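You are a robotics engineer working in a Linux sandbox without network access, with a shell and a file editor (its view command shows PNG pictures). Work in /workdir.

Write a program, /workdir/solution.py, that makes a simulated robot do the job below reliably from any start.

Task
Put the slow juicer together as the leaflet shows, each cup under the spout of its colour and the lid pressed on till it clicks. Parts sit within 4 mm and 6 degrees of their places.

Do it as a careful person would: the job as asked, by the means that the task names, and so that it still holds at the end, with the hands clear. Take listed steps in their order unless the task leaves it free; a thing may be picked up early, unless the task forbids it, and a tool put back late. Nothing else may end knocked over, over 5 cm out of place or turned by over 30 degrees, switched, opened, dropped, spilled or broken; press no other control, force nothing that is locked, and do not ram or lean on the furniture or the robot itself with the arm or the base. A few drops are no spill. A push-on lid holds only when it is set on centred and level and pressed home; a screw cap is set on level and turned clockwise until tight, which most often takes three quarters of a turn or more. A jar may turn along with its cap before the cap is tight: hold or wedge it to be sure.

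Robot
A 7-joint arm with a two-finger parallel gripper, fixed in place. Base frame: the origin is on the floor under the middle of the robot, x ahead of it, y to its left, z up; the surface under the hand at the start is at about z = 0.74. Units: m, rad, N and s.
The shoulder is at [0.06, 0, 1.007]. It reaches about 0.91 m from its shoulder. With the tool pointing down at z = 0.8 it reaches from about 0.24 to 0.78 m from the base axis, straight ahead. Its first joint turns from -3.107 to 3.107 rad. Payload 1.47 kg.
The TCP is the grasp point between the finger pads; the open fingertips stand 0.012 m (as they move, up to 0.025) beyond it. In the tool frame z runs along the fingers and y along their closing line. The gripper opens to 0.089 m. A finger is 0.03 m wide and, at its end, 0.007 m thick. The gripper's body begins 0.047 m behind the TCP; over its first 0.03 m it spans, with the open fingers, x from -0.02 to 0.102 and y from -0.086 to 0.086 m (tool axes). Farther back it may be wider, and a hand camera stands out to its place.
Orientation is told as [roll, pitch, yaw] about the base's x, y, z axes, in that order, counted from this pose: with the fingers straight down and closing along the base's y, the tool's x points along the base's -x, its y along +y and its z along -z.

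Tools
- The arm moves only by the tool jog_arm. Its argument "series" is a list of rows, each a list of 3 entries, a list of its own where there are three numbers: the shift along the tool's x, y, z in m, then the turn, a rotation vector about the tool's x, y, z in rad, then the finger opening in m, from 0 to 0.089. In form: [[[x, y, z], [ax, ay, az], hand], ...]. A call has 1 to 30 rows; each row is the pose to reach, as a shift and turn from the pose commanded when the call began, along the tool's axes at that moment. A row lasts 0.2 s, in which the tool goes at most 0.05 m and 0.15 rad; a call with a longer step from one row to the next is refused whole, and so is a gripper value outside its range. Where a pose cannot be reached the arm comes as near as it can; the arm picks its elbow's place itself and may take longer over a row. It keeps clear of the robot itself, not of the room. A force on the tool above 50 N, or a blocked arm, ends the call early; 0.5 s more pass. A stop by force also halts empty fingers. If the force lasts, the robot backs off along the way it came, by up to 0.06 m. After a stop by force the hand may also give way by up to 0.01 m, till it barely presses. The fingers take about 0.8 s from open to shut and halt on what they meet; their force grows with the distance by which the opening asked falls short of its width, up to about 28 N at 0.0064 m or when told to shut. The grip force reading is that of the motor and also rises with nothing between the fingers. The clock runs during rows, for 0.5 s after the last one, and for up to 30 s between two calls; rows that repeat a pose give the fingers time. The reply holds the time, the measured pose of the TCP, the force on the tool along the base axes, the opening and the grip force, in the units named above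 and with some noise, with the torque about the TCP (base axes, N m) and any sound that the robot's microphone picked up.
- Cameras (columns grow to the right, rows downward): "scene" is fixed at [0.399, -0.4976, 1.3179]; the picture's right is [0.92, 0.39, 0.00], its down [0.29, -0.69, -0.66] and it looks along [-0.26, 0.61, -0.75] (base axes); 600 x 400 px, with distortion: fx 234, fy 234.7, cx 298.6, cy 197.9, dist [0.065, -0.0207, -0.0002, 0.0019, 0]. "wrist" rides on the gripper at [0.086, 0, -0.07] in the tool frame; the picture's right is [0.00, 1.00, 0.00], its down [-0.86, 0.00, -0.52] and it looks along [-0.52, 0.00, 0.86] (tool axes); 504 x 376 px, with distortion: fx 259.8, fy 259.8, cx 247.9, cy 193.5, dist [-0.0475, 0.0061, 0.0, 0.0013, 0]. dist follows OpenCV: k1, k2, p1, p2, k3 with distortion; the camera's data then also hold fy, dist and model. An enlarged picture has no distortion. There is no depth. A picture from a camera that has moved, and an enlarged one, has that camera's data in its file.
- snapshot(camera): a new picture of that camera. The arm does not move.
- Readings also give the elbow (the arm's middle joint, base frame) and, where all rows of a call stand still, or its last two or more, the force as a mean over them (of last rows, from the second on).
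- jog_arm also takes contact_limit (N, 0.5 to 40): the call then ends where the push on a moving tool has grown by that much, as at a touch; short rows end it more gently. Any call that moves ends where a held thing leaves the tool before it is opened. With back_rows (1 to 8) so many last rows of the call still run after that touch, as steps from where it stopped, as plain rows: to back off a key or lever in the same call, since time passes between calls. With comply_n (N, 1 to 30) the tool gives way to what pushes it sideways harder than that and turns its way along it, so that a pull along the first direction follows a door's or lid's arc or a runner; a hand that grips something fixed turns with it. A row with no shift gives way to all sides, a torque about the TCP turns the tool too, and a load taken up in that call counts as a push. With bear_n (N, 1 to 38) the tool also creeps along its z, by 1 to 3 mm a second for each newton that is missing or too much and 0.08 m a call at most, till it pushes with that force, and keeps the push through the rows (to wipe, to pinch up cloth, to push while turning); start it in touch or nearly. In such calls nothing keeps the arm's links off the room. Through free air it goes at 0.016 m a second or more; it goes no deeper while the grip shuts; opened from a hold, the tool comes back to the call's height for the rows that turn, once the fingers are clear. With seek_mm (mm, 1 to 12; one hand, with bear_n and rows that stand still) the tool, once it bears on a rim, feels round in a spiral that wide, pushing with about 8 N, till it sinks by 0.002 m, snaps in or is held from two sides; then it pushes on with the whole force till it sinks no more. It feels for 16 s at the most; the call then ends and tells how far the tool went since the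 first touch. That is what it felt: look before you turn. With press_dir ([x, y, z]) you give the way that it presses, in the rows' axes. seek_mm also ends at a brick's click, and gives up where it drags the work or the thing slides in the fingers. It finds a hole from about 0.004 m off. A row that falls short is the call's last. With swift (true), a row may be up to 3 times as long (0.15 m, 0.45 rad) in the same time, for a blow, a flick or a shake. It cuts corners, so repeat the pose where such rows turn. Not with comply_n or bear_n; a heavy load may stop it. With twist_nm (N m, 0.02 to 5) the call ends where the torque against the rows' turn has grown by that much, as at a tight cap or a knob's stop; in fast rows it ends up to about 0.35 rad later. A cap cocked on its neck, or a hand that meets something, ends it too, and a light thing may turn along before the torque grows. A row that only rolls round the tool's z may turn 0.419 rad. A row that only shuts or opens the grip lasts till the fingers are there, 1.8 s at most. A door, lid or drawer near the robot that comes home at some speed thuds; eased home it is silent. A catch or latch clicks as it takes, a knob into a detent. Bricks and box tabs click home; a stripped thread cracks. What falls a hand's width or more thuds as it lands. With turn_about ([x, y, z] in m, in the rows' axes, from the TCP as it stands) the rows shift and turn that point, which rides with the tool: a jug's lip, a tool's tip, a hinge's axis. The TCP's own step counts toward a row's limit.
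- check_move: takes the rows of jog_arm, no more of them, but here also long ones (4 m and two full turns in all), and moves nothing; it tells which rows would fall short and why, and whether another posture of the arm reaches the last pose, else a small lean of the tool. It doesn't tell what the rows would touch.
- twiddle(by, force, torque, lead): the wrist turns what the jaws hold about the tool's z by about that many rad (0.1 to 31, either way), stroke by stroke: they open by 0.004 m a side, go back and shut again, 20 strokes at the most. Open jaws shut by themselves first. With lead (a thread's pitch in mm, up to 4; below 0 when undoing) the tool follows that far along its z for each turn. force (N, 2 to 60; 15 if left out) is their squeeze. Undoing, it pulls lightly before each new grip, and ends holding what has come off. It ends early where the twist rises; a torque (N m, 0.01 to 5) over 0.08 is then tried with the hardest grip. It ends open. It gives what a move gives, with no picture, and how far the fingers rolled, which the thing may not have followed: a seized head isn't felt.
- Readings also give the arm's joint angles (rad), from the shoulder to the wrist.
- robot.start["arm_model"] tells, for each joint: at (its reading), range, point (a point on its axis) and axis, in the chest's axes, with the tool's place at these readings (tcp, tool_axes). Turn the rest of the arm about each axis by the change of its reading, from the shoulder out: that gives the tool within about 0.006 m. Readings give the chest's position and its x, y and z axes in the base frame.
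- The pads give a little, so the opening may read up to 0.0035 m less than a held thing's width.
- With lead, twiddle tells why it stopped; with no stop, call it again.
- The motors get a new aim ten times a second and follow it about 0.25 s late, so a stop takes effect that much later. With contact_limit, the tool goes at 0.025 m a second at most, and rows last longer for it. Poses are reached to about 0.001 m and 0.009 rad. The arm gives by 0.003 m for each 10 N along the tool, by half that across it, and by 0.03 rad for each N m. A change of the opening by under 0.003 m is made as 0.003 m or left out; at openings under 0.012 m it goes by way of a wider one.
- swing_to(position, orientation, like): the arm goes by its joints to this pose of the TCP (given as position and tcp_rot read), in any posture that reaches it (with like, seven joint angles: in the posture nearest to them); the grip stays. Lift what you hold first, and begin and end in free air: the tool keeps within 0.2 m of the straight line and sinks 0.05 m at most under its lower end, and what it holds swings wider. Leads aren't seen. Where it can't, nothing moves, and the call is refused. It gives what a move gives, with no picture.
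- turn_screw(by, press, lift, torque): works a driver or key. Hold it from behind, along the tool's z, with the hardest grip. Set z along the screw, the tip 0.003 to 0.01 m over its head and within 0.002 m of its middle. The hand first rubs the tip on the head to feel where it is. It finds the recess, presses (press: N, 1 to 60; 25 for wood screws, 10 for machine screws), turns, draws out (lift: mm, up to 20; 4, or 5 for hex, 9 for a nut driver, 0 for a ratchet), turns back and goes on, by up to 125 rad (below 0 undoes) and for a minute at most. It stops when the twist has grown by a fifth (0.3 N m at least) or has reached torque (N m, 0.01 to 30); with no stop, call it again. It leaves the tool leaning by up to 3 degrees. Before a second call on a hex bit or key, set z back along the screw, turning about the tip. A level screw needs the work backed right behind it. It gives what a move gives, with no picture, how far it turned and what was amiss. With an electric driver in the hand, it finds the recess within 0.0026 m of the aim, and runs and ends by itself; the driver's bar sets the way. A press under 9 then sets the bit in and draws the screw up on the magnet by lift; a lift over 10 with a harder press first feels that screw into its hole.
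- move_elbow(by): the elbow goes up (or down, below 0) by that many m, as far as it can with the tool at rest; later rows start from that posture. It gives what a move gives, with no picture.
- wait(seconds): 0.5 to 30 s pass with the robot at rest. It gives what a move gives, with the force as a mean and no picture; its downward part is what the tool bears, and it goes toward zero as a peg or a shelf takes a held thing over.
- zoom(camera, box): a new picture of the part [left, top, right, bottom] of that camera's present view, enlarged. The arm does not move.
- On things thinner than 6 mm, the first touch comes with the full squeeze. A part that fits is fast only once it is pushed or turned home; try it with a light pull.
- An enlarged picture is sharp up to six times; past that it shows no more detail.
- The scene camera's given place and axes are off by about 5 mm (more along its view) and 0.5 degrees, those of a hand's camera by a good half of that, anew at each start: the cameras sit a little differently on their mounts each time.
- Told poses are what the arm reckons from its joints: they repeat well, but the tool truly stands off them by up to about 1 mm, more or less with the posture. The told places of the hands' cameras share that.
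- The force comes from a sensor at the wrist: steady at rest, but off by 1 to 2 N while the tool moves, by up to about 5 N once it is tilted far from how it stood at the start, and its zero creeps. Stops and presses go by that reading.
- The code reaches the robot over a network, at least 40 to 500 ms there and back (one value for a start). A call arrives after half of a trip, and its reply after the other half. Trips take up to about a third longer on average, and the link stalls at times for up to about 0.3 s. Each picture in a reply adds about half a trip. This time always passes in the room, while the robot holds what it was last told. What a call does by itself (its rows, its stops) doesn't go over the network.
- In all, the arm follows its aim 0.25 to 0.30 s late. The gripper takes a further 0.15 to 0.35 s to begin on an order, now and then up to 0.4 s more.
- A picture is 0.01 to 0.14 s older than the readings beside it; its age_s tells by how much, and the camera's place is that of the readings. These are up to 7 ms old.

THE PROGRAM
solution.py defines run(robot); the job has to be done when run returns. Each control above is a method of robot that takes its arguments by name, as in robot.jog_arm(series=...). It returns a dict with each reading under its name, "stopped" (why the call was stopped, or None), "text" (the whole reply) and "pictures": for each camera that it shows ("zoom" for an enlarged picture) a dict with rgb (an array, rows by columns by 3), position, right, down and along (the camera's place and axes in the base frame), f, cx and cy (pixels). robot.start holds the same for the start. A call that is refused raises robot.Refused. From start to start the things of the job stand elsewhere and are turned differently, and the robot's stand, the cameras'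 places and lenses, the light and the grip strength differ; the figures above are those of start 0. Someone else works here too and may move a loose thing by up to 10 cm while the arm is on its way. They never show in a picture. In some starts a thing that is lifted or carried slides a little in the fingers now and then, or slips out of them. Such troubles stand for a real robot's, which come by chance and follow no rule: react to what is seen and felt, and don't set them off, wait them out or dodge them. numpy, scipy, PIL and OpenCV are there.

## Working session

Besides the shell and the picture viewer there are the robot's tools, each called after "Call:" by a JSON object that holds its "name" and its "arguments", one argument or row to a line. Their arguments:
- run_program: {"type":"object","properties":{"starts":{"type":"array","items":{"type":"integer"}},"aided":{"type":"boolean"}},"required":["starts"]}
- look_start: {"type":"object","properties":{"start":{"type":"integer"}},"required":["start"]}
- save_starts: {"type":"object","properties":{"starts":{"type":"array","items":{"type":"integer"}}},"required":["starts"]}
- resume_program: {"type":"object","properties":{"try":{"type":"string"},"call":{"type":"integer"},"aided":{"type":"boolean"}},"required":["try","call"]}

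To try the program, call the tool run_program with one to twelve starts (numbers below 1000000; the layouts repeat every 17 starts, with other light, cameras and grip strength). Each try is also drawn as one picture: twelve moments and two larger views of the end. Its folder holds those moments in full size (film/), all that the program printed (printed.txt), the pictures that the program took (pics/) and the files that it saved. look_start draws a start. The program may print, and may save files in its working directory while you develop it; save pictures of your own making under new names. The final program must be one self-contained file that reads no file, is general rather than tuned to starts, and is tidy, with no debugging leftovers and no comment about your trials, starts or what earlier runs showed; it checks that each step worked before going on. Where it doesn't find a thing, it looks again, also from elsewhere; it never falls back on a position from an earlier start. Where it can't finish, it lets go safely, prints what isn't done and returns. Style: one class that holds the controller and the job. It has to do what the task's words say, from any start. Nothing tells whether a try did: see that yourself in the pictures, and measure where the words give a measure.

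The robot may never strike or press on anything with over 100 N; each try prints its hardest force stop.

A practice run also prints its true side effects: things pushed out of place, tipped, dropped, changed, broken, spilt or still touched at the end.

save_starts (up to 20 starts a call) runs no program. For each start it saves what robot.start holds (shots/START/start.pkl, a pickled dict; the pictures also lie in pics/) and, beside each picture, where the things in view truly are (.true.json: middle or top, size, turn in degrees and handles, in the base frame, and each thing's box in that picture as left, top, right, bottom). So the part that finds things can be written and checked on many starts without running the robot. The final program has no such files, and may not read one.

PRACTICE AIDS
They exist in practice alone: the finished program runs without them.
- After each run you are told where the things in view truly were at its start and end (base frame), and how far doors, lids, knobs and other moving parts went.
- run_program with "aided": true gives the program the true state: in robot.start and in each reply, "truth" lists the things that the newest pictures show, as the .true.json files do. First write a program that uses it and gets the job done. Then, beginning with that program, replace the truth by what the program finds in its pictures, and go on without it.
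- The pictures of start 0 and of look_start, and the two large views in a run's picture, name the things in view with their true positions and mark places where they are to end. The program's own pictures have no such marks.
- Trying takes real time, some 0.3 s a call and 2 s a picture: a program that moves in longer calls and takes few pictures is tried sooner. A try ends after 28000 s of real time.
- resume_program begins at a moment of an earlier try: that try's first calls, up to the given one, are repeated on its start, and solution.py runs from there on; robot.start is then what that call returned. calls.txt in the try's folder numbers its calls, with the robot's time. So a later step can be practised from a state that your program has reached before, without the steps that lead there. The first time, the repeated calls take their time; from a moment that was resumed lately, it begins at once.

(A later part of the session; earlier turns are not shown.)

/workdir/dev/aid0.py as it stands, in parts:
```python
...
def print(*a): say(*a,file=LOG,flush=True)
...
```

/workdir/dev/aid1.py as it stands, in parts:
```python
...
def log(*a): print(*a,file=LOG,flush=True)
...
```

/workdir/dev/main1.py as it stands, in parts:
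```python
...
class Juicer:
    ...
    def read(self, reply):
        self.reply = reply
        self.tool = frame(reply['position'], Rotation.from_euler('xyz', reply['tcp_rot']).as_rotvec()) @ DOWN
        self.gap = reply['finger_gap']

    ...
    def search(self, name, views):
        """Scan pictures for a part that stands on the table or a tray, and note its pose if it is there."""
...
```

```bash
cd /workdir && cat dev/aid1.py && ls runs | tail -20 && ls dev
```

```text
import pickle, time, sys
LOG=open('log.txt','w')
def log(*a): print(*a,file=LOG,flush=True)
NAMES={'base':'juicer motor base','juice cup':'juice cup','pulp cup':'pulp cup','bowl':'juicing bowl','cage':'wiper cage','strainer':'strainer basket','auger':'auger','lid':'feed chute lid','pusher':'pusher'}
class Spy:
    def __init__(s,robot): s.r=robot; s.start=robot.start; s.Refused=robot.Refused; s.n=0; s.truth={}; s.now={}; s.job=None
    def __getattr__(s,k):
        def f(**kw):
            try: r=getattr(s.r,k)(**kw)
            except s.Refused as e: s.n+=1; log('REFUSED',k,str(e)[:200]); raise
            s.n+=1
            if k=='zoom':
                s.now={x['name']:x for x in r.get('truth',[])}; s.truth={**s.truth,**s.now}
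                fr=sys._getframe(1); st=[]; name=''
                while fr: st.append(fr.f_code.co_name); name=name or fr.f_locals.get('name',''); fr=fr.f_back
                tag=next(x for x in st if x not in('look','look_at','measure','<listcomp>'))
                pic=dict(r['pictures']['zoom']); pic['png']=cv2.imencode('.png',pic.pop('rgb')[:,:,::-1])[1]; j=s.job
                pickle.dump(dict(pic=pic,tool=j.tool,gap=j.gap,truth=s.now,alltruth=s.truth,poses=dict(j.poses),mount=j.mount,grip=j.grip),open(f'v{s.n:03d}_{name.replace(" ","-")}_{tag.replace("_","")}.pkl','wb'))
                s.tag=tag
            else:
                skip=('time','position','tcp_rot','wrist_force','wrist_torque','finger_gap','grip_force','joint angles','elbow','chest position','chest axes',"joints allow a turn about the tool's z of",'mean force')
                extra=[x[:110] for x in r['text'].split('\n') if x.split(':')[0] not in skip]
                log(f'  #{s.n}',k[:3],len(kw.get('series',[])),{a:b for a,b in kw.items() if a in('contact_limit','bear_n','twist_nm')} or '','t',r['time'],r['position'],r['tcp_rot'],'F',r['wrist_force'],'T',r['wrist_torque'],'g',r['finger_gap'],'q',np.round(r['joint angles'],2)[[2,3,6]].tolist(),extra or '')
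            return r
        return f
class Watched(Juicer):
    def note(s,*a):
        if a[0] in('measure','search','calibrate'):
            kind,name,q,p0,p=a; t=(s.robot.now if kind=='measure' else s.robot.truth).get(NAMES[name]); c=moved(p,PARTS[name].height/2*Z[None])[0]
            d=inverse(p0)@p
            log(kind if kind!='measure' else s.robot.tag,name,f'#{s.robot.n} q {q:.2f} d',((p-p0)[:3,3]*1e3).round(1),np.degrees(turn_of(d)).round(1),'at',c.round(4),*(('err',((c-t['centre'])*1e3).round(1),'ttilt',t['tilt'],'tyaw',t['yaw'],'yaw',round(np.degrees(np.arctan2(p[1,0],p[0,0])),1)) if t else ()))
        else: log(*a)
def run(robot):
    spy=Spy(robot); spy.job=Watched(spy); t=time.process_time()
    spy.job.work()
    for n,x in spy.truth.items(): log('END',n,x['centre'],x['yaw'],x['tilt'],x['foot_top_z'])
    log('CPU',time.process_time()-t,'DONE',spy.job.done)
014_start20
014_start33
015_start18
015_start19
015_start21
015_start22
015_start23
015_start24
016_start25
016_start26
016_start27
016_start28
016_start29
016_start30
016_start31
016_start32
016_start34
016_start50
017_start35
017_start67
a.png
aid0.py
aid1.py
b.png
ba.py
base.py
cal.pkl
cal0.npy
cal0.py
cal1.npy
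cen.pkl
data.py
ev.py
fit_auger.pkl
fit_base.pkl
fit_bowl.pkl
fit_cage.pkl
fit_juice cup.pkl
fit_lid.pkl
fit_pusher.pkl
fit_strainer.pkl
geo.py
gr.py
hand.py
m2.py
m_scene0.png
m_scene1.png
m_wrist0.png
m_wrist1.png
main0.py
main1.py
mont.py
mounts.pkl
o0.txt
o1.txt
ov.py
res0.pkl
res1.pkl
rz.py
rz_auger.png
rz_base.png
rz_bowl.png
rz_cage.png
rz_juice-cup.png
rz_lid.png
rz_pusher.png
rz_strainer.png
rzm.py
short.sh
t1.py
t10.py
t11.py
t12.py
t13.py
t2.py
t3.py
t4.py
t5.py
t6.py
t7.py
t8.py
t9.py
tplan.py
truths.txt
vis.py
vw.py
```

```bash
cd /workdir && sed -n 294,465p dev/main1.py
```

```text
class Juicer:
    """The controller and the job. Steps that cannot be done raise RuntimeError."""

    def __init__(self, robot):
        self.robot = robot
        self.read(robot.start)
        self.opening = .089
        model = robot.start['arm_model']
        chest = frame(robot.start['chest position'])
        chest[:3, :3] = np.transpose(robot.start['chest axes'])
        tool = frame(model['tcp'])
        tool[:3, :3] = np.transpose(model['tool_axes'])
        self.rest_tool, self.rest_joints = chest @ tool, np.array(model['at'])
        self.pivots = moved(chest, np.array(model['point']))
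        self.axes = np.array(model['axis']) @ chest[:3, :3].T
        self.axes /= np.linalg.norm(self.axes, axis=1)[:, None]
        self.shoulder = self.pivots[0] * [1, 1, 0]
        self.random = np.random.default_rng(0)
        self.mount = np.eye(4)
        self.poses = {}
        self.grip = None
        self.done = []

    # Moving the arm

    def read(self, reply):
        self.reply = reply
        self.tool = frame(reply['position'], Rotation.from_euler('xyz', reply['tcp_rot']).as_rotvec()) @ DOWN
        self.gap = reply['finger_gap']

    def polar(self, pose):
        x, y, z = np.moveaxis(pose[..., :3, 3] - self.shoulder, -1, 0)
        return np.arctan2(y, x), np.hypot(x, y), z

    def solve(self, tools):
        """Elbow-up joint angles for tool poses, whether they reach them, and where the joints then are."""
        azimuth = self.polar(tools)[0]
        joints = np.tile([0, .4, 0, 1.3, 0, 1.4, 0], (len(tools), 1))
        joints[:, 0] = azimuth
        joints[:, 6] = wrap(azimuth - np.arctan2(-tools[:, 0, 1], tools[:, 1, 1]) - np.pi)
        for _ in range(20):
            link, pivots, axes = np.tile(np.eye(4), (len(tools), 1, 1)), [], []
            for pivot, axis, angle in zip(self.pivots, self.axes, (joints - self.rest_joints).T):
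                pivots.append(link[:, :3, :3] @ pivot + link[:, :3, 3])
                axes.append(link[:, :3, :3] @ axis)
                link = link @ frame(pivot) @ turned(axis, angle) @ frame(-pivot)
            tool, pivots, axes = link @ self.rest_tool, np.stack(pivots, 1), np.stack(axes, 1)
            slopes = np.dstack([np.cross(axes, tool[:, None, :3, 3] - pivots), .3 * axes])
            slopes[:, 2] = 0
            error = np.hstack([(tools - tool)[:, :3, 3], .3 * turn_of(tools @ inverse(tool))])
            step = np.linalg.solve(slopes @ slopes.swapaxes(1, 2) + 2e-4 * np.eye(7), slopes @ error[..., None])
            joints += step[..., 0].clip(-.3, .3)
            joints[:, 3] = np.maximum(joints[:, 3], .62)
        joints[:, 6] = wrap(joints[:, 6])
        return joints, np.linalg.norm(error, axis=1) < .001, pivots

    def within_reach(self, pose):
        """The pose, leaning outward just as much as the arm needs to get there."""
        place = frame(pose[:3, 3])
        leans = turned(-turned(Z, self.polar(pose)[0])[:3, 1], np.arange(0, 1.1, .02))
        options = place @ leans @ inverse(place) @ pose
        return options[np.argmax(self.solve(options)[1])]

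    def stance(self, place, roll=0., tilt=0.):
        """The tool at a place, pointing down with its camera outward, then rolled and tilted."""
        pose = frame(place)
        return pose @ turned(Z, self.polar(pose)[0] + np.pi - roll) @ DOWN @ turned(Y, tilt)

    def follow(self, path, **options):
        """Run through tool poses. False if the robot stopped early."""
        for some in np.array_split(np.array(path), len(path) // 29 + 1):
            series = [[row[:3, 3].tolist(), turn_of(row).tolist(), self.opening] for row in inverse(self.tool) @ some]
            self.read(self.robot.jog_arm(series=series, **options))
            if self.reply['stopped']:
                return False
        return True

    def line(self, goal, step=.03, **options):
        shift, turn = (goal - self.tool)[:3, 3], turn_of(inverse(self.tool) @ goal)
        count = int(max(np.linalg.norm(shift) / step, np.linalg.norm(turn) / .1)) + 1
        share = np.minimum(np.arange(1, count + 2) / count, 1)[:, None]
        return self.follow(frame(share * shift) @ self.tool @ frame(turn=share * turn), **options)

    def rise(self, by, step=.03):
        return self.line(self.within_reach(raised(self.tool, by)), step)

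    def sweep(self, goal):
        """Go smoothly round the robot to the goal, turning the wrist the way that its range allows."""
        ends = np.array([self.tool, goal])
        azimuth, radius, height = self.polar(ends)
        change = goal[:3, :3] @ self.tool[:3, :3].T
        twist = np.arctan2(change[1, 0] - change[0, 1], change[0, 0] + change[1, 1])
        unwound = np.diff(azimuth - self.solve(ends)[0][:, 6])[0]
        twist = unwound + wrap(twist - unwound)
        lean = turn_of(inverse(turned(Z, twist) @ self.tool) @ goal)
        length = np.linalg.norm([np.diff(azimuth) * radius.max(), np.diff(radius), np.diff(height)])
        count = int(max(length / .025, np.hypot(twist, np.linalg.norm(lean)) / .075)) + 2
        share = (1 - np.cos(np.pi * np.arange(1, count + 1) / count)) / 2
        azimuth, radius, height = (start + share * (end - start) for start, end in (azimuth, radius, height))
        path = turned(Z, share * twist) @ self.tool @ frame(turn=np.outer(share, lean))
        for _ in range(12):
            path[:, :3, 3] = self.shoulder + np.c_[radius * np.cos(azimuth), radius * np.sin(azimuth), height]
            if self.solve(path[:-1])[1].all():
                break
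            radius = radius - .01 * np.sin(np.pi * share)
        return self.follow(path)

    def set_opening(self, opening):
        self.opening = opening
        self.follow([self.tool] * 2)

    def skyline(self, without=None):
        return max([TABLE + PARTS['base'].height]
                   + [pose[2, 3] + PARTS[name].height for name, pose in self.poses.items() if name != without])

    def travel(self, goal):
        """Take the empty hand over everything to the goal."""
        height = self.skyline() + .11
        if self.tool[2, 3] < height - .01:
            self.rise(height - self.tool[2, 3])
        over = self.within_reach(raised(goal, max(height - goal[2, 3], 0)))
        angles = Rotation.from_matrix((over @ DOWN)[:3, :3]).as_euler('xyz')
        try:
            self.read(self.robot.swing_to(position=over[:3, 3].tolist(), orientation=angles.tolist(),
                                          like=self.solve(over[None])[0][0].tolist()))
        except self.robot.Refused:
            self.sweep(over)
        self.line(self.within_reach(goal))

    # Seeing

    def look(self, box):
        return digest(self.robot.zoom(camera='wrist', box=list(box))['pictures']['zoom'], self.gap)

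    def look_at(self, name, pose):
        part = PARTS[name]
        x, y, z = (inverse(self.tool @ CAMERA) @ pose @ [0, 0, .55 * part.height, 1])[:3]
        radius = max(abs(solid[0]) + solid[1] for solid in part.solids) + .04
        size = np.array([504, 376])
        half = size * min(260 / 376 * radius / z, .5)
        middle = np.clip([248 + 260 * x / z, 193 + 260 * y / z], half, size - half)
        return self.look(np.r_[middle - half, middle + half].tolist())

    def overview(self, azimuth, radius=.455):
        self.travel(self.stance(self.shoulder + [radius * np.cos(azimuth), radius * np.sin(azimuth), 1.25], tilt=.45))
        return self.look([85, 0, 419, 250])

    def measure(self, name, pose, spread, pivot=np.eye(4)):
        """The exact pose of a part that should be near this one, or None if it is not there."""
        views = [self.look_at(name, pose)]
        steps = self.random.normal(size=(400, 6)) * np.linspace(0, 1.4, 400)[:, None]
        rough = edge_match(name, views, varied(pose, self.mount, steps * spread, pivot)[0], self.mount, 3, 3)
        poses, _, steps = fit(name, views, pose, self.mount, spread, np.vstack([steps[0], best(steps, rough, 9)]), pivot)
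        matches = edge_match(name, views, poses, self.mount)
        k = np.argmax(matches - .005 * (steps ** 2).sum(1))
        self.note('measure', name, matches[k], pose, poses[k])
        return poses[k] if matches[k] > .45 else None

    def search(self, name, views):
        """Scan pictures for a part that stands on the table or a tray, and note its pose if it is there."""
        part, found = PARTS[name], []
        for view in views:
            camera, pixels = view.camera @ self.mount, np.mgrid[0:504:5, 0:376:5].reshape(2, -1).T
            rays = np.c_[(pixels - view.centre) / view.focal, np.ones(len(pixels))] @ camera[:3, :3].T
            places = camera[:3, 3] + rays * (TABLE + .7 * part.height - camera[2, 3]) / rays[:, 2:]
            poses = frame(places * [1, 1, 0] + (TABLE + .003) * Z)
            for other, pose in self.poses.items():
                poses = poses[apart(poses, pose) > PARTS[other].solids[0][1] + part.solids[0][1] - .02]
            found.append(best(poses, edge_match(name, [view], poses, self.mount, 2.5, 4), 30 + 7 * part.folds))
        poses = (np.vstack(found)[:, None] @ turned(Z, np.radians(range(0, 360 // part.folds, 10)))).reshape(-1, 4, 4)
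        rough = edge_match(name, views, poses, self.mount, 2.5, 4) * colour_match(name, views, poses, self.mount)
```

View /workdir/start0/pics/000_scene.png

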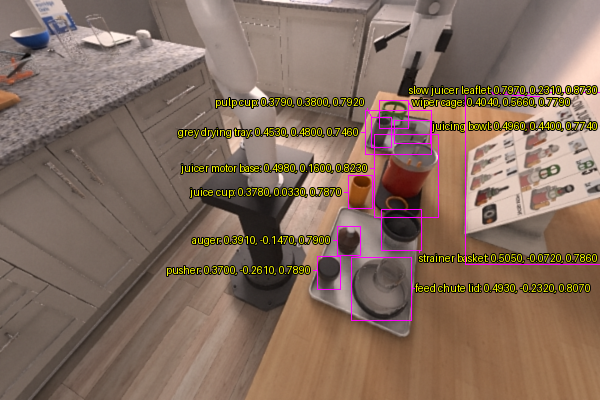

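```bash
cd /workdir && cat > dev/sm.py <<'EOF'
import sys,re,glob,numpy as np
# compact summary of runs: python dev/sm.py 018
for d in sorted(sum([glob.glob(f'/workdir/runs/{a}*') for a in sys.argv[1:]],[]),key=lambda x:(x.split('/')[-1][:3],int(re.findall(r'start(\d+)',x)[0]))):
    try: L=open(d+'/log.txt').read().split('\n')
    except Exception as e: print(d,'no log'); continue
    out=[];plans={};n=0;worst=0
    for l in L:
        if l.startswith('  #'):
            n=int(l.split()[0][1:])
            F=re.search(r' F (\[.*?\])',l)
            if F:
                f=np.linalg.norm(eval(F.group(1)))
            if re.search(r'thud|left the|blocked|short|crack|not reach|force',l.split(' q ')[-1]) : out.append(f'#{n} '+l.split(' q ')[-1].split(']',1)[-1][:130])
            continue
        if l.startswith('plan'):
            nm=' '.join(l.split()[1:-4]); plans[nm]=plans.get(nm,0)+1; continue
        if l.startswith('REFUSED'): out.append(l[:100])
        if l.startswith('left'):
            v=float(l.split()[-1])
            if v>3 and 'auger' not in l: out.append(f'#{n} '+l)
        if l.startswith('sunk') and not .6<float(l.split()[-1])<1.6: out.append(l)
        m=re.search(r'^(\w+) ([a-z ]+) #(\d+) q ([\d.]+) d (\[.*?\]) (\[.*?\])(?:.*err (\[.*?\]))?',l)
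        if m:
            v=lambda s:np.array(s.strip('[]').split(),float)
            q=float(m[4]); dd=v(m[5]); rr=v(m[6]); e=v(m[7]) if m[7] else None
            bad=q<.65 or (m[1]=='checkgrip' or m[1]=='check_grip') and (np.abs(dd).max()>2.5 or np.abs(rr[:2]).max()>2.5) or (e is not None and (np.hypot(*e[:2])>(2 if m[1]!='search' else 6) or abs(e[2])>(3 if m[1]!='search' else 6)))
            if bad: out.append(f'#{m[3]} {m[1]} {m[2]} q{q} d{dd.tolist()} r{rr.tolist()} e{None if e is None else e.tolist()}')
        if l.startswith('CPU'): end=l
    pr=open(d+'/printed.txt').read().strip()[:300]
    print('==',d.split('/')[-1],'calls',n,'retries',{k:v for k,v in plans.items() if v>1},pr)
    for o in out[:14]: print('   ',o)
    if len(out)>14: print('    ...',len(out))
EOF
python dev/sm.py 017; grep "^  #" runs/017_start67/log.txt | sed -n 60,75p | cut -c1-260
```

```text
== 017_start35 calls 237 retries {} 
    #33 check_grip juice cup q1.15 d[0.4, 0.1, 6.5] r[-0.5, 0.4, 0.0] e[-0.0, -0.6, -0.1]
    #40 check_grip juice cup q1.22 d[0.1, -0.2, 6.5] r[-0.6, 0.5, 0.0] e[-0.2, 0.1, -0.4]
    #83 check_grip bowl q1.2 d[1.0, -1.2, -4.2] r[0.2, -0.6, -1.1] e[0.7, -0.1, -0.7]
    #87 check_grip bowl q1.02 d[0.2, -0.1, -3.1] r[-0.1, -0.3, -0.2] e[0.7, -0.1, -0.1]
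    #92 check_grip bowl q0.87 d[1.2, 0.2, 0.4] r[0.8, 0.0, 0.2] e[2.1, 0.1, 0.6]
    #159  ['stopped in row 16: the force on the tool changed by as much as was asked; the commanded pose now lies on the r']
    #197  ['stopped in row 14: the force on the tool changed by as much as was asked; the commanded pose now lies on the r']
    #208  ['stopped in row 5: the force on the tool changed by as much as was asked; the commanded pose now lies on the ro']
== 017_start67 calls 261 retries {'auger': 2, 'lid': 2} 
    #44 check_grip juice cup q1.07 d[3.0, 0.5, 0.4] r[-0.8, -1.4, 0.0] e[2.9, -0.4, 0.4]
    #86 check_grip bowl q1.07 d[4.7, -0.5, -2.5] r[0.4, 5.8, -1.4] e[0.1, -0.4, -0.5]
    #145 still_there auger q0.13 d[-1.6, -2.2, 0.9] r[0.1, 0.0, -0.0] e[-57.7, -60.3, -0.3]
    #166  ['stopped in row 16: the force on the tool changed by as much as was asked; the commanded pose now lies on the r']
    #185  ['stopped in row 5: the held thing left the tool; the commanded pose is now the measured one']
    #219  ['stopped in row 14: the force on the tool changed by as much as was asked; the commanded pose now lies on the r']
    #233  ['stopped in row 7: the force on the tool changed by as much as was asked; the commanded pose now lies on the ro']
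  #85 jog 3  t 172.9 [0.6977, 0.1583, 0.9794] [-0.004, 0.18, 3.101] F [0.0, -0.4, -1.9] T [0.15, 0.0, 0.01] g 0.0052 q [-0.33, 1.36, 0.21] 
  #87 jog 4  t 175.0 [0.698, 0.1585, 0.9676] [0.0, 0.08, 3.135] F [0.2, -0.3, -1.7] T [0.13, 0.03, 0.01] g 0.0052 q [-0.31, 1.2, 0.16] 
  #88 jog 20 {'contact_limit': 4} t 179.8 [0.6981, 0.1583, 0.9314] [0.005, 0.075, 3.127] F [0.0, -0.4, -0.5] T [0.12, 0.05, 0.02] g 0.0052 q [-0.3, 1.27, 0.17] 
  #90 jog 2  t 182.0 [0.6981, 0.1582, 0.9311] [0.005, 0.075, 3.127] F [-0.1, -0.3, -0.1] T [0.05, -0.03, 0.0] g 0.0267 q [-0.3, 1.27, 0.17] 
  #91 jog 6  t 184.0 [0.6974, 0.1579, 0.9705] [0.005, 0.077, 3.128] F [0.1, -0.3, -0.3] T [0.05, 0.02, 0.01] g 0.0267 q [-0.3, 1.19, 0.18] 
  #92 jog 3  t 185.4 [0.6976, 0.1579, 1.0111] [0.005, 0.077, 3.128] F [0.2, -0.3, -0.2] T [0.05, 0.04, 0.0] g 0.0267 q [-0.3, 1.06, 0.18] 
  #94 jog 3  t 187.8 [0.6973, 0.1577, 1.0429] [0.005, 0.077, 3.128] F [0.0, -0.2, -0.2] T [0.02, 0.0, 0.01] g 0.0267 q [-0.29, 0.92, 0.19] 
  #95 swi 0  t 190.8 [0.5758, 0.5131, 1.0452] [0.1, 0.271, -1.551] F [0.0, -0.4, -0.4] T [0.08, -0.01, 0.0] g 0.0267 q [0.02, 0.64, -0.84] 
  #96 jog 6  t 193.5 [0.5743, 0.5139, 0.915] [-0.002, 0.173, -1.574] F [0.0, -0.2, -0.1] T [0.03, 0.0, 0.01] g 0.0267 q [0.03, 0.76, -0.84] 
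  #98 jog 8 {'contact_limit': 8} t 197.6 [0.5738, 0.5127, 0.8513] [0.0, 0.176, -1.569] F [0.0, -0.1, 0.0] T [0.02, 0.0, 0.01] g 0.0267 q [0.04, 0.94, -0.87] 
  #99 jog 13 {'contact_limit': 5} t 201.0 [0.574, 0.5132, 0.8163] [0.0, 0.176, -1.569] F [0.1, -0.2, 0.0] T [0.04, 0.01, 0.01] g 0.0267 q [0.04, 0.97, -0.87] 
  #101 jog 2  t 203.1 [0.5734, 0.5122, 0.8161] [0.0, 0.176, -1.569] F [0.1, -0.1, -0.1] T [0.03, 0.03, 0.0] g 0.0061 q [0.04, 0.98, -0.87] 
  #102 jog 11  t 206.1 [0.5738, 0.512, 0.962] [0.012, 0.195, -1.568] F [0.1, -0.3, -0.6] T [0.06, 0.02, 0.01] g 0.0061 q [0.06, 0.68, -0.83] 
  #104 jog 5  t 209.3 [0.573, 0.5126, 1.0382] [0.089, 0.257, -1.551] F [-0.1, -0.2, -0.4] T [0.04, 0.01, 0.0] g 0.0061 q [0.06, 0.64, -0.83] 
  #105 jog 21  t 214.3 [0.6915, 0.1514, 1.0387] [-0.01, 0.173, -3.0] F [0.0, 0.0, -0.5] T [0.03, 0.0, 0.01] g 0.0061 q [-0.33, 1.24, 0.01] 
  #106 jog 2  t 215.5 [0.6894, 0.1521, 1.0244] [0.001, 0.174, -3.006] F [0.1, 0.0, -0.6] T [0.01, 0.02, 0.01] g 0.0061 q [-0.33, 1.3, 0.02] 
```

Call:
{"name": "run_program", "arguments": {
  "starts": [102,103,104,105,106,107,108,109,110],
  "aided": true
}}

```text
start 102: the program ran to its end; ended at 461 s after 238 calls; force stops 0; side effects: none; picture: runs/018_start102/film.png
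truly, at the start (base frame, m): juicer motor base middle [0.498, 0.16, 0.823], turned -90.0 degrees; juice cup middle [0.378, 0.033, 0.787], turned 112.0 degrees; pulp cup middle [0.379, 0.38, 0.792], turned -90.0 degrees; juicing bowl middle [0.496, 0.44, 0.774], turned -90.0 degrees; wiper cage middle [0.404, 0.566, 0.779], turned -90.0 degrees; strainer basket middle [0.505, -0.072, 0.786], turned -90.0 degrees; auger middle [0.391, -0.147, 0.79], turned -90.0 degrees; pusher middle [0.37, -0.261, 0.789], turned -24.0 degrees; feed chute lid middle [0.493, -0.232, 0.807], turned -90.0 degrees; white drying tray middle [0.453, -0.16, 0.746], turned -90.0 degrees
truly, at the end (base frame, m): juicer motor base middle [0.498, 0.16, 0.823], turned -90.0 degrees; juice cup middle [0.499, 0.058, 0.799], turned 52.0 degrees; pulp cup middle [0.497, 0.262, 0.799], turned -66.0 degrees; juicing bowl middle [0.498, 0.161, 0.904], turned -90.0 degrees; wiper cage middle [0.498, 0.159, 0.913], turned -147.0 degrees; strainer basket middle [0.498, 0.16, 0.92], turned -71.0 degrees; auger middle [0.498, 0.16, 0.928], turned -90.0 degrees; pusher middle [0.497, 0.161, 1.026], turned 35.0 degrees; feed chute lid middle [0.498, 0.161, 0.985], turned -40.0 degrees

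start 103: the program ran to its end; ended at 564 s after 290 calls; force stops 0; side effects: sj pusher on the floor; picture: runs/018_start103/film.png
truly, at the start (base frame, m): juicer motor base middle [0.345, 0.43, 0.823], turned -45.0 degrees; juice cup middle [0.318, 0.237, 0.787], turned -21.0 degrees; pulp cup middle [0.157, 0.417, 0.787], turned 36.0 degrees; juicing bowl middle [0.146, 0.626, 0.774], turned -45.0 degrees; wiper cage middle [-0.008, 0.651, 0.779], turned -45.0 degrees; strainer basket middle [0.536, 0.274, 0.786], turned -64.0 degrees; auger middle [0.501, 0.125, 0.79], turned -39.0 degrees; pusher middle [0.559, 0.05, 0.789], turned -97.0 degrees; feed chute lid middle [0.632, 0.15, 0.807], turned -39.0 degrees
truly, at the end (base frame, m): juicer motor base middle [0.345, 0.43, 0.823], turned -45.0 degrees; juice cup middle [0.416, 0.358, 0.799], turned -82.0 degrees; pulp cup middle [0.272, 0.501, 0.799], turned 81.0 degrees; juicing bowl middle [0.345, 0.429, 0.904], turned -46.0 degrees; wiper cage middle [0.345, 0.43, 0.913], turned -105.0 degrees; strainer basket middle [0.344, 0.43, 0.92], turned -28.0 degrees; auger middle [0.345, 0.43, 0.928], turned 17.0 degrees; feed chute lid middle [0.345, 0.429, 0.985], turned 5.0 degrees
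Stopped: the pusher was not found. Not done: pusher

start 104: the program ran to its end; ended at 464 s after 235 calls; force stops 0; side effects: none; picture: runs/018_start104/film.png
truly, at the start (base frame, m): juicer motor base middle [0.391, 0.391, 0.823], turned -50.0 degrees; juice cup middle [0.367, 0.214, 0.787], turned 92.0 degrees; pulp cup middle [0.126, 0.469, 0.792], turned 52.0 degrees; juicing bowl middle [0.181, 0.591, 0.774], turned -45.0 degrees; wiper cage middle [0.027, 0.615, 0.779], turned -45.0 degrees; strainer basket middle [0.559, 0.22, 0.786], turned -42.0 degrees; auger middle [0.538, 0.085, 0.79], turned -42.0 degrees; pusher middle [0.603, 0.005, 0.789], turned -42.0 degrees; feed chute lid middle [0.67, 0.104, 0.807], turned -42.0 degrees; white drying tray middle [0.589, 0.122, 0.746], turned -42.0 degrees; slow juicer leaflet middle [0.58, 0.607, 0.873], turned -49.0 degrees
truly, at the end (base frame, m): juicer motor base middle [0.391, 0.391, 0.823], turned -50.0 degrees; juice cup middle [0.455, 0.314, 0.799], turned 22.0 degrees; pulp cup middle [0.325, 0.468, 0.799], turned 91.0 degrees; juicing bowl middle [0.39, 0.391, 0.904], turned -51.0 degrees; wiper cage middle [0.39, 0.39, 0.913], turned -110.0 degrees; strainer basket middle [0.39, 0.391, 0.92], turned -13.0 degrees; auger middle [0.39, 0.391, 0.928], turned 13.0 degrees; pusher middle [0.391, 0.391, 1.026], turned 10.0 degrees; feed chute lid middle [0.39, 0.391, 0.985], turned -3.0 degrees

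start 105: the program ran to its end; ended at 472 s after 251 calls; force stops 0; side effects: none; picture: runs/018_start105/film.png
truly, at the start (base frame, m): juicer motor base middle [0.389, 0.385, 0.823], turned -170.0 degrees; juice cup middle [0.449, 0.163, 0.792], turned -45.0 degrees; pulp cup middle [0.141, 0.484, 0.792], turned -134.0 degrees; juicing bowl middle [0.181, 0.591, 0.774], turned -45.0 degrees; wiper cage middle [0.027, 0.615, 0.779], turned -45.0 degrees; strainer basket middle [0.549, 0.235, 0.786], turned -45.0 degrees; auger middle [0.522, 0.102, 0.79], turned -45.0 degrees; pusher middle [0.6, -0.002, 0.789], turned -66.0 degrees; feed chute lid middle [0.654, 0.114, 0.807], turned -45.0 degrees; white drying tray middle [0.575, 0.136, 0.746], turned -45.0 degrees
truly, at the end (base frame, m): juicer motor base middle [0.389, 0.385, 0.823], turned -170.0 degrees; juice cup middle [0.288, 0.367, 0.799], turned 108.0 degrees; pulp cup middle [0.488, 0.401, 0.799], turned 165.0 degrees; juicing bowl middle [0.389, 0.385, 0.904], turned -171.0 degrees; wiper cage middle [0.389, 0.384, 0.913], turned -99.0 degrees; strainer basket middle [0.389, 0.385, 0.92], turned -15.0 degrees; auger middle [0.389, 0.385, 0.928], turned 9.0 degrees; pusher middle [0.388, 0.385, 1.026], turned -16.0 degrees; feed chute lid middle [0.389, 0.385, 0.985], turned -6.0 degrees

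start 106: the program ran to its end; ended at 482 s after 235 calls; force stops 0; side effects: none; picture: runs/018_start106/film.png
truly, at the start (base frame, m): juicer motor base middle [0.438, 0.391, 0.823], turned -50.0 degrees; juice cup middle [0.528, 0.175, 0.792], turned -48.0 degrees; pulp cup middle [0.185, 0.488, 0.792], turned 32.0 degrees; juicing bowl middle [0.252, 0.591, 0.774], turned -45.0 degrees; wiper cage middle [0.098, 0.615, 0.779], turned -45.0 degrees; strainer basket middle [0.632, 0.242, 0.786], turned -48.0 degrees; auger middle [0.598, 0.11, 0.79], turned -48.0 degrees; pusher middle [0.436, 0.211, 0.784], turned -139.0 degrees; feed chute lid middle [0.73, 0.115, 0.807], turned -48.0 degrees; grey drying tray middle [0.193, 0.589, 0.746], turned -45.0 degrees
truly, at the end (base frame, m): juicer motor base middle [0.438, 0.391, 0.823], turned -50.0 degrees; juice cup middle [0.503, 0.313, 0.799], turned -112.0 degrees; pulp cup middle [0.373, 0.47, 0.799], turned 72.0 degrees; juicing bowl middle [0.438, 0.391, 0.904], turned -51.0 degrees; wiper cage middle [0.439, 0.39, 0.913], turned -113.0 degrees; strainer basket middle [0.438, 0.391, 0.92], turned -27.0 degrees; auger middle [0.438, 0.391, 0.928], turned -51.0 degrees; pusher middle [0.437, 0.391, 1.026], turned -111.0 degrees; feed chute lid middle [0.438, 0.391, 0.985], turned -29.0 degrees

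start 107: the program ran to its end; ended at 451 s after 238 calls; force stops 0; side effects: none; picture: runs/018_start107/film.png
truly, at the start (base frame, m): juicer motor base middle [0.598, 0.174, 0.823], turned -92.0 degrees; juice cup middle [0.492, -0.033, 0.792], turned -93.0 degrees; pulp cup middle [0.467, 0.278, 0.787], turned 136.0 degrees; juicing bowl middle [0.596, 0.44, 0.774], turned -90.0 degrees; wiper cage middle [0.504, 0.566, 0.779], turned -90.0 degrees; strainer basket middle [0.613, -0.059, 0.786], turned -93.0 degrees; auger middle [0.496, -0.128, 0.79], turned -93.0 degrees; pusher middle [0.461, -0.255, 0.789], turned -114.0 degrees; feed chute lid middle [0.594, -0.218, 0.807], turned -93.0 degrees; white drying tray middle [0.557, -0.144, 0.746], turned -93.0 degrees
truly, at the end (base frame, m): juicer motor base middle [0.598, 0.174, 0.823], turned -92.0 degrees; juice cup middle [0.594, 0.073, 0.799], turned -144.0 degrees; pulp cup middle [0.6, 0.276, 0.799], turned 174.0 degrees; juicing bowl middle [0.597, 0.175, 0.904], turned -91.0 degrees; wiper cage middle [0.597, 0.175, 0.913], turned -92.0 degrees; strainer basket middle [0.598, 0.175, 0.92], turned -60.0 degrees; auger middle [0.598, 0.174, 0.928], turned -33.0 degrees; pusher middle [0.597, 0.175, 1.026], turned -65.0 degrees; feed chute lid middle [0.597, 0.175, 0.985], turned -55.0 degrees

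start 108: the program ran to its end; ended at 459 s after 249 calls; force stops 0; side effects: none; picture: runs/018_start108/film.png
truly, at the start (base frame, m): juicer motor base middle [0.51, 0.383, 0.823], turned -122.0 degrees; juice cup middle [0.567, 0.215, 0.792], turned -47.0 degrees; pulp cup middle [0.301, 0.416, 0.787], turned 23.0 degrees; juicing bowl middle [0.287, 0.626, 0.774], turned -45.0 degrees; wiper cage middle [0.133, 0.651, 0.779], turned -45.0 degrees; strainer basket middle [0.685, 0.293, 0.786], turned 16.0 degrees; auger middle [0.637, 0.15, 0.79], turned -47.0 degrees; pusher middle [0.717, 0.041, 0.789], turned 39.0 degrees; feed chute lid middle [0.769, 0.157, 0.807], turned -47.0 degrees
truly, at the end (base frame, m): juicer motor base middle [0.51, 0.383, 0.823], turned -122.0 degrees; juice cup middle [0.456, 0.296, 0.799], turned 142.0 degrees; pulp cup middle [0.563, 0.469, 0.799], turned 12.0 degrees; juicing bowl middle [0.51, 0.382, 0.904], turned -123.0 degrees; wiper cage middle [0.509, 0.383, 0.913], turned -62.0 degrees; strainer basket middle [0.51, 0.383, 0.92], turned 24.0 degrees; auger middle [0.51, 0.383, 0.928], turned 0.0 degrees; pusher middle [0.509, 0.383, 1.026], turned 76.0 degrees; feed chute lid middle [0.51, 0.382, 0.985], turned -19.0 degrees

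start 109: the program ran to its end; ended at 246 s after 137 calls; force stops 0; side effects: sj pulp on the floor; picture: runs/018_start109/film.png
truly, at the start (base frame, m): juicer motor base middle [0.356, 0.303, 0.823], turned 113.0 degrees; juice cup middle [0.504, 0.132, 0.792], turned -42.0 degrees; pulp cup middle [0.176, 0.431, 0.792], turned -45.0 degrees; juicing bowl middle [0.216, 0.556, 0.774], turned -45.0 degrees; wiper cage middle [0.062, 0.58, 0.779], turned -45.0 degrees; strainer basket middle [0.6, 0.21, 0.786], turned -42.0 degrees; auger middle [0.58, 0.075, 0.79], turned -42.0 degrees; pusher middle [0.655, -0.023, 0.789], turned 3.0 degrees; feed chute lid middle [0.711, 0.095, 0.807], turned -42.0 degrees; grey drying tray middle [0.158, 0.554, 0.746], turned -45.0 degrees
truly, at the end (base frame, m): juicer motor base middle [0.356, 0.303, 0.823], turned 113.0 degrees; juice cup middle [0.317, 0.396, 0.799], turned 64.0 degrees; pulp cup middle [-0.15, 0.522, 0.028], turned 55.0 degrees; juicing bowl middle [0.216, 0.556, 0.774], turned -45.0 degrees; wiper cage middle [0.062, 0.58, 0.779], turned -45.0 degrees; strainer basket middle [0.6, 0.21, 0.786], turned -42.0 degrees; auger middle [0.58, 0.075, 0.79], turned -42.0 degrees; pusher middle [0.655, -0.023, 0.789], turned 3.0 degrees; feed chute lid middle [0.711, 0.095, 0.807], turned -42.0 degrees
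Stopped: the pulp cup would not go into its place. Not done: pulp cup, bowl, cage, strainer, auger, lid, pusher

start 110: the program ran to its end; ended at 494 s after 238 calls; force stops 0; side effects: none; picture: runs/018_start110/film.png
truly, at the start (base frame, m): juicer motor base middle [0.548, 0.16, 0.823], turned -90.0 degrees; juice cup middle [0.417, 0.031, 0.787], turned 87.0 degrees; pulp cup middle [0.405, 0.292, 0.787], turned 50.0 degrees; juicing bowl middle [0.546, 0.44, 0.774], turned -90.0 degrees; wiper cage middle [0.454, 0.566, 0.779], turned -90.0 degrees; strainer basket middle [0.553, -0.087, 0.786], turned -173.0 degrees; auger middle [0.455, -0.163, 0.79], turned -91.0 degrees; pusher middle [0.438, -0.263, 0.789], turned -91.0 degrees; feed chute lid middle [0.556, -0.248, 0.807], turned -91.0 degrees; white drying tray middle [0.517, -0.176, 0.746], turned -91.0 degrees
truly, at the end (base frame, m): juicer motor base middle [0.548, 0.16, 0.823], turned -90.0 degrees; juice cup middle [0.548, 0.059, 0.799], turned 3.0 degrees; pulp cup middle [0.547, 0.263, 0.799], turned 111.0 degrees; juicing bowl middle [0.548, 0.161, 0.904], turned -90.0 degrees; wiper cage middle [0.547, 0.162, 0.913], turned -152.0 degrees; strainer basket middle [0.548, 0.16, 0.92], turned -152.0 degrees; auger middle [0.548, 0.16, 0.928], turned -32.0 degrees; pusher middle [0.548, 0.162, 1.026], turned -40.0 degrees; feed chute lid middle [0.548, 0.161, 0.985], turned -36.0 degrees
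```

```bash
cd /workdir && sed -i "s/if re.search(r'thud|left the|blocked|short|crack|not reach|force',l.split(' q ')\[-1\])/if re.search(r'thud|left the|blocked|short|crack|not reach|above',l.split(' q ')[-1])/" dev/sm.py && python dev/sm.py 018
```

```text
== 018_start102 calls 238 retries {} 
    #57 check_grip pulp cup q1.13 d[0.5, -0.5, -5.9] r[0.1, -0.1, 0.0] e[1.3, -0.9, -0.2]
    #61 check_grip pulp cup q1.27 d[-0.2, 0.6, 4.9] r[-0.6, 0.6, 0.0] e[0.6, -0.4, 0.1]
    #91 left bowl 6.1
== 018_start103 calls 290 retries {'pusher': 2} Stopped: the pusher was not found. Not done: pusher
    #68 check_grip pulp cup q1.05 d[-0.9, 0.7, -0.3] r[0.3, 0.1, -0.0] e[-1.0, 2.0, 0.9]
    #89 check_grip bowl q0.78 d[1.1, -0.1, -4.4] r[0.9, 0.3, 2.5] e[1.2, -0.4, -0.4]
    #216  ['heard: thud', 'stopped in row 6: the held thing left the tool; the commanded pose is now the measured one']
    #232  ['heard: thud', 'stopped in row 8: the held thing left the tool; the commanded pose is now the measured one']
    #233  ['heard: thud, thud']
    #238 search pusher q0.28 d[0.0, 0.0, 0.0] r[0.0, -0.0, -0.0] e[-401.8, 39.9, 764.3]
    #241 search pusher q0.32 d[0.0, 0.0, 0.0] r[0.0, 0.0, 0.0] e[-441.1, -27.8, 764.4]
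    #244 search pusher q0.35 d[0.0, 0.0, 0.0] r[-0.0, -0.0, -0.0] e[-415.7, 301.3, 764.2]
    #247 search pusher q0.24 d[0.0, 0.0, 0.0] r[-0.0, 0.0, 0.0] e[-306.4, -237.8, 763.8]
    #250 search pusher q0.25 d[0.0, 0.0, 0.0] r[-0.0, -0.0, -0.0] e[-463.6, -105.9, 763.8]
    #253 search pusher q0.33 d[0.0, 0.0, 0.0] r[-0.0, 0.0, 0.0] e[-434.3, 11.3, 763.8]
    #256 search pusher q0.29 d[0.0, 0.0, 0.0] r[-0.0, 0.0, -0.0] e[-512.3, 535.5, 764.4]
    #259 search pusher q0.32 d[0.0, 0.0, 0.0] r[0.0, -0.0, -0.0] e[-425.2, 325.3, 764.2]
    #262 search pusher q0.43 d[0.0, 0.0, 0.0] r[0.0, 0.0, 0.0] e[-554.4, 479.2, 765.1]
    ... 28
== 018_start104 calls 235 retries {} 
    #12 search base q0.92 d[0.0, 0.0, 0.0] r[-0.0, 0.0, -0.0] e[-0.4, -1.7, 6.4]
    #88 check_grip bowl q0.83 d[0.2, 0.1, -4.7] r[-0.2, -0.5, -1.1] e[0.4, 1.3, 2.2]
    #170 is_seated auger q1.09 d[-0.2, 0.4, 0.3] r[0.2, -0.1, -0.0] e[0.5, 1.0, 3.1]
== 018_start105 calls 251 retries {'cage': 2} 
    #109  ['heard: thud', 'stopped in row 11: the held thing left the tool; the commanded pose is now the measured one']
    #124 check_grip cage q1.05 d[2.7, 1.1, 2.7] r[1.4, -1.4, -0.9] e[-0.0, -0.7, 0.8]
    #146 check_grip strainer q1.06 d[0.3, -2.6, -0.0] r[-0.2, -0.1, 0.3] e[0.3, -0.5, 1.3]
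    #154 check_grip strainer q0.9 d[1.0, 0.5, 0.4] r[0.0, -0.3, -0.3] e[1.9, -0.8, 1.2]
== 018_start106 calls 235 retries {} 
    #12 search base q0.77 d[0.0, 0.0, 0.0] r[0.0, -0.0, -0.0] e[2.2, 2.2, -7.1]
    #94 check_grip bowl q0.8 d[4.1, -0.2, 2.3] r[1.2, -0.2, -0.5] e[3.0, -0.9, 0.6]
    #185 check_grip lid q0.72 d[-0.7, -0.7, -9.4] r[-0.2, 0.5, -0.0] e[-0.8, -0.4, -1.9]
== 018_start107 calls 238 retries {} 
== 018_start108 calls 249 retries {'juice cup': 2} 
    #30 still_there juice cup q0.2 d[4.2, 0.5, 1.4] r[-0.2, 0.1, -0.0] e[-58.4, -7.0, 2.1]
== 018_start109 calls 137 retries {'pulp cup': 8} Stopped: the pulp cup would not go into its place. Not done: pulp cup, bowl, cage, strainer, auger, lid, pusher
    #58  ['heard: thud', 'stopped in row 11: the held thing left the tool; the commanded pose is now the measured one']
    #59  ['heard: thud']
    #64 search pulp cup q0.35 d[0.0, 0.0, 0.0] r[0.0, 0.0, 0.0] e[229.8, -256.2, 762.8]
    #67 search pulp cup q0.42 d[0.0, 0.0, 0.0] r[-0.0, -0.0, -0.0] e[498.7, -310.5, 762.1]
    #70 search pulp cup q0.27 d[0.0, 0.0, 0.0] r[-0.0, 0.0, 0.0] e[440.0, -178.5, 763.0]
    #73 search pulp cup q0.36 d[0.0, 0.0, 0.0] r[-0.0, -0.0, 0.0] e[135.8, -1121.6, 762.5]
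    #76 search pulp cup q0.39 d[0.0, 0.0, 0.0] r[-0.0, -0.0, -0.0] e[830.0, -521.3, 763.0]
    #79 search pulp cup q0.7 d[0.0, 0.0, 0.0] r[-0.0, -0.0, 0.0] e[560.8, -342.1, 762.3]
    #82 still_there pulp cup q0.22 d[1.6, -11.4, 1.1] r[0.2, 0.1, -0.0] e[562.4, -353.7, 763.4]
    #87 search pulp cup q1.05 d[0.0, 0.0, 0.0] r[-0.0, 0.0, 0.0] e[546.7, -318.6, 761.7]
    #90 still_there pulp cup q0.19 d[-0.9, 3.4, 0.5] r[-0.1, -0.0, 0.0] e[545.8, -315.1, 762.2]
    #95 search pulp cup q1.05 d[0.0, 0.0, 0.0] r[0.0, -0.0, 0.0] e[543.0, -316.1, 761.5]
    #98 still_there pulp cup q0.23 d[2.5, 2.2, 3.4] r[-0.3, -0.3, 0.0] e[545.2, -313.6, 764.9]
    #103 search pulp cup q1.01 d[0.0, 0.0, 0.0] r[0.0, -0.0, -0.0] e[543.1, -313.5, 761.6]
    ... 22
== 018_start110 calls 238 retries {} 
    #91 check_grip bowl q0.86 d[4.1, 0.6, 7.5] r[-0.6, -0.5, -2.6] e[4.9, 0.3, 8.0]
    #90 left bowl 7.9
    sunk 1.6
```

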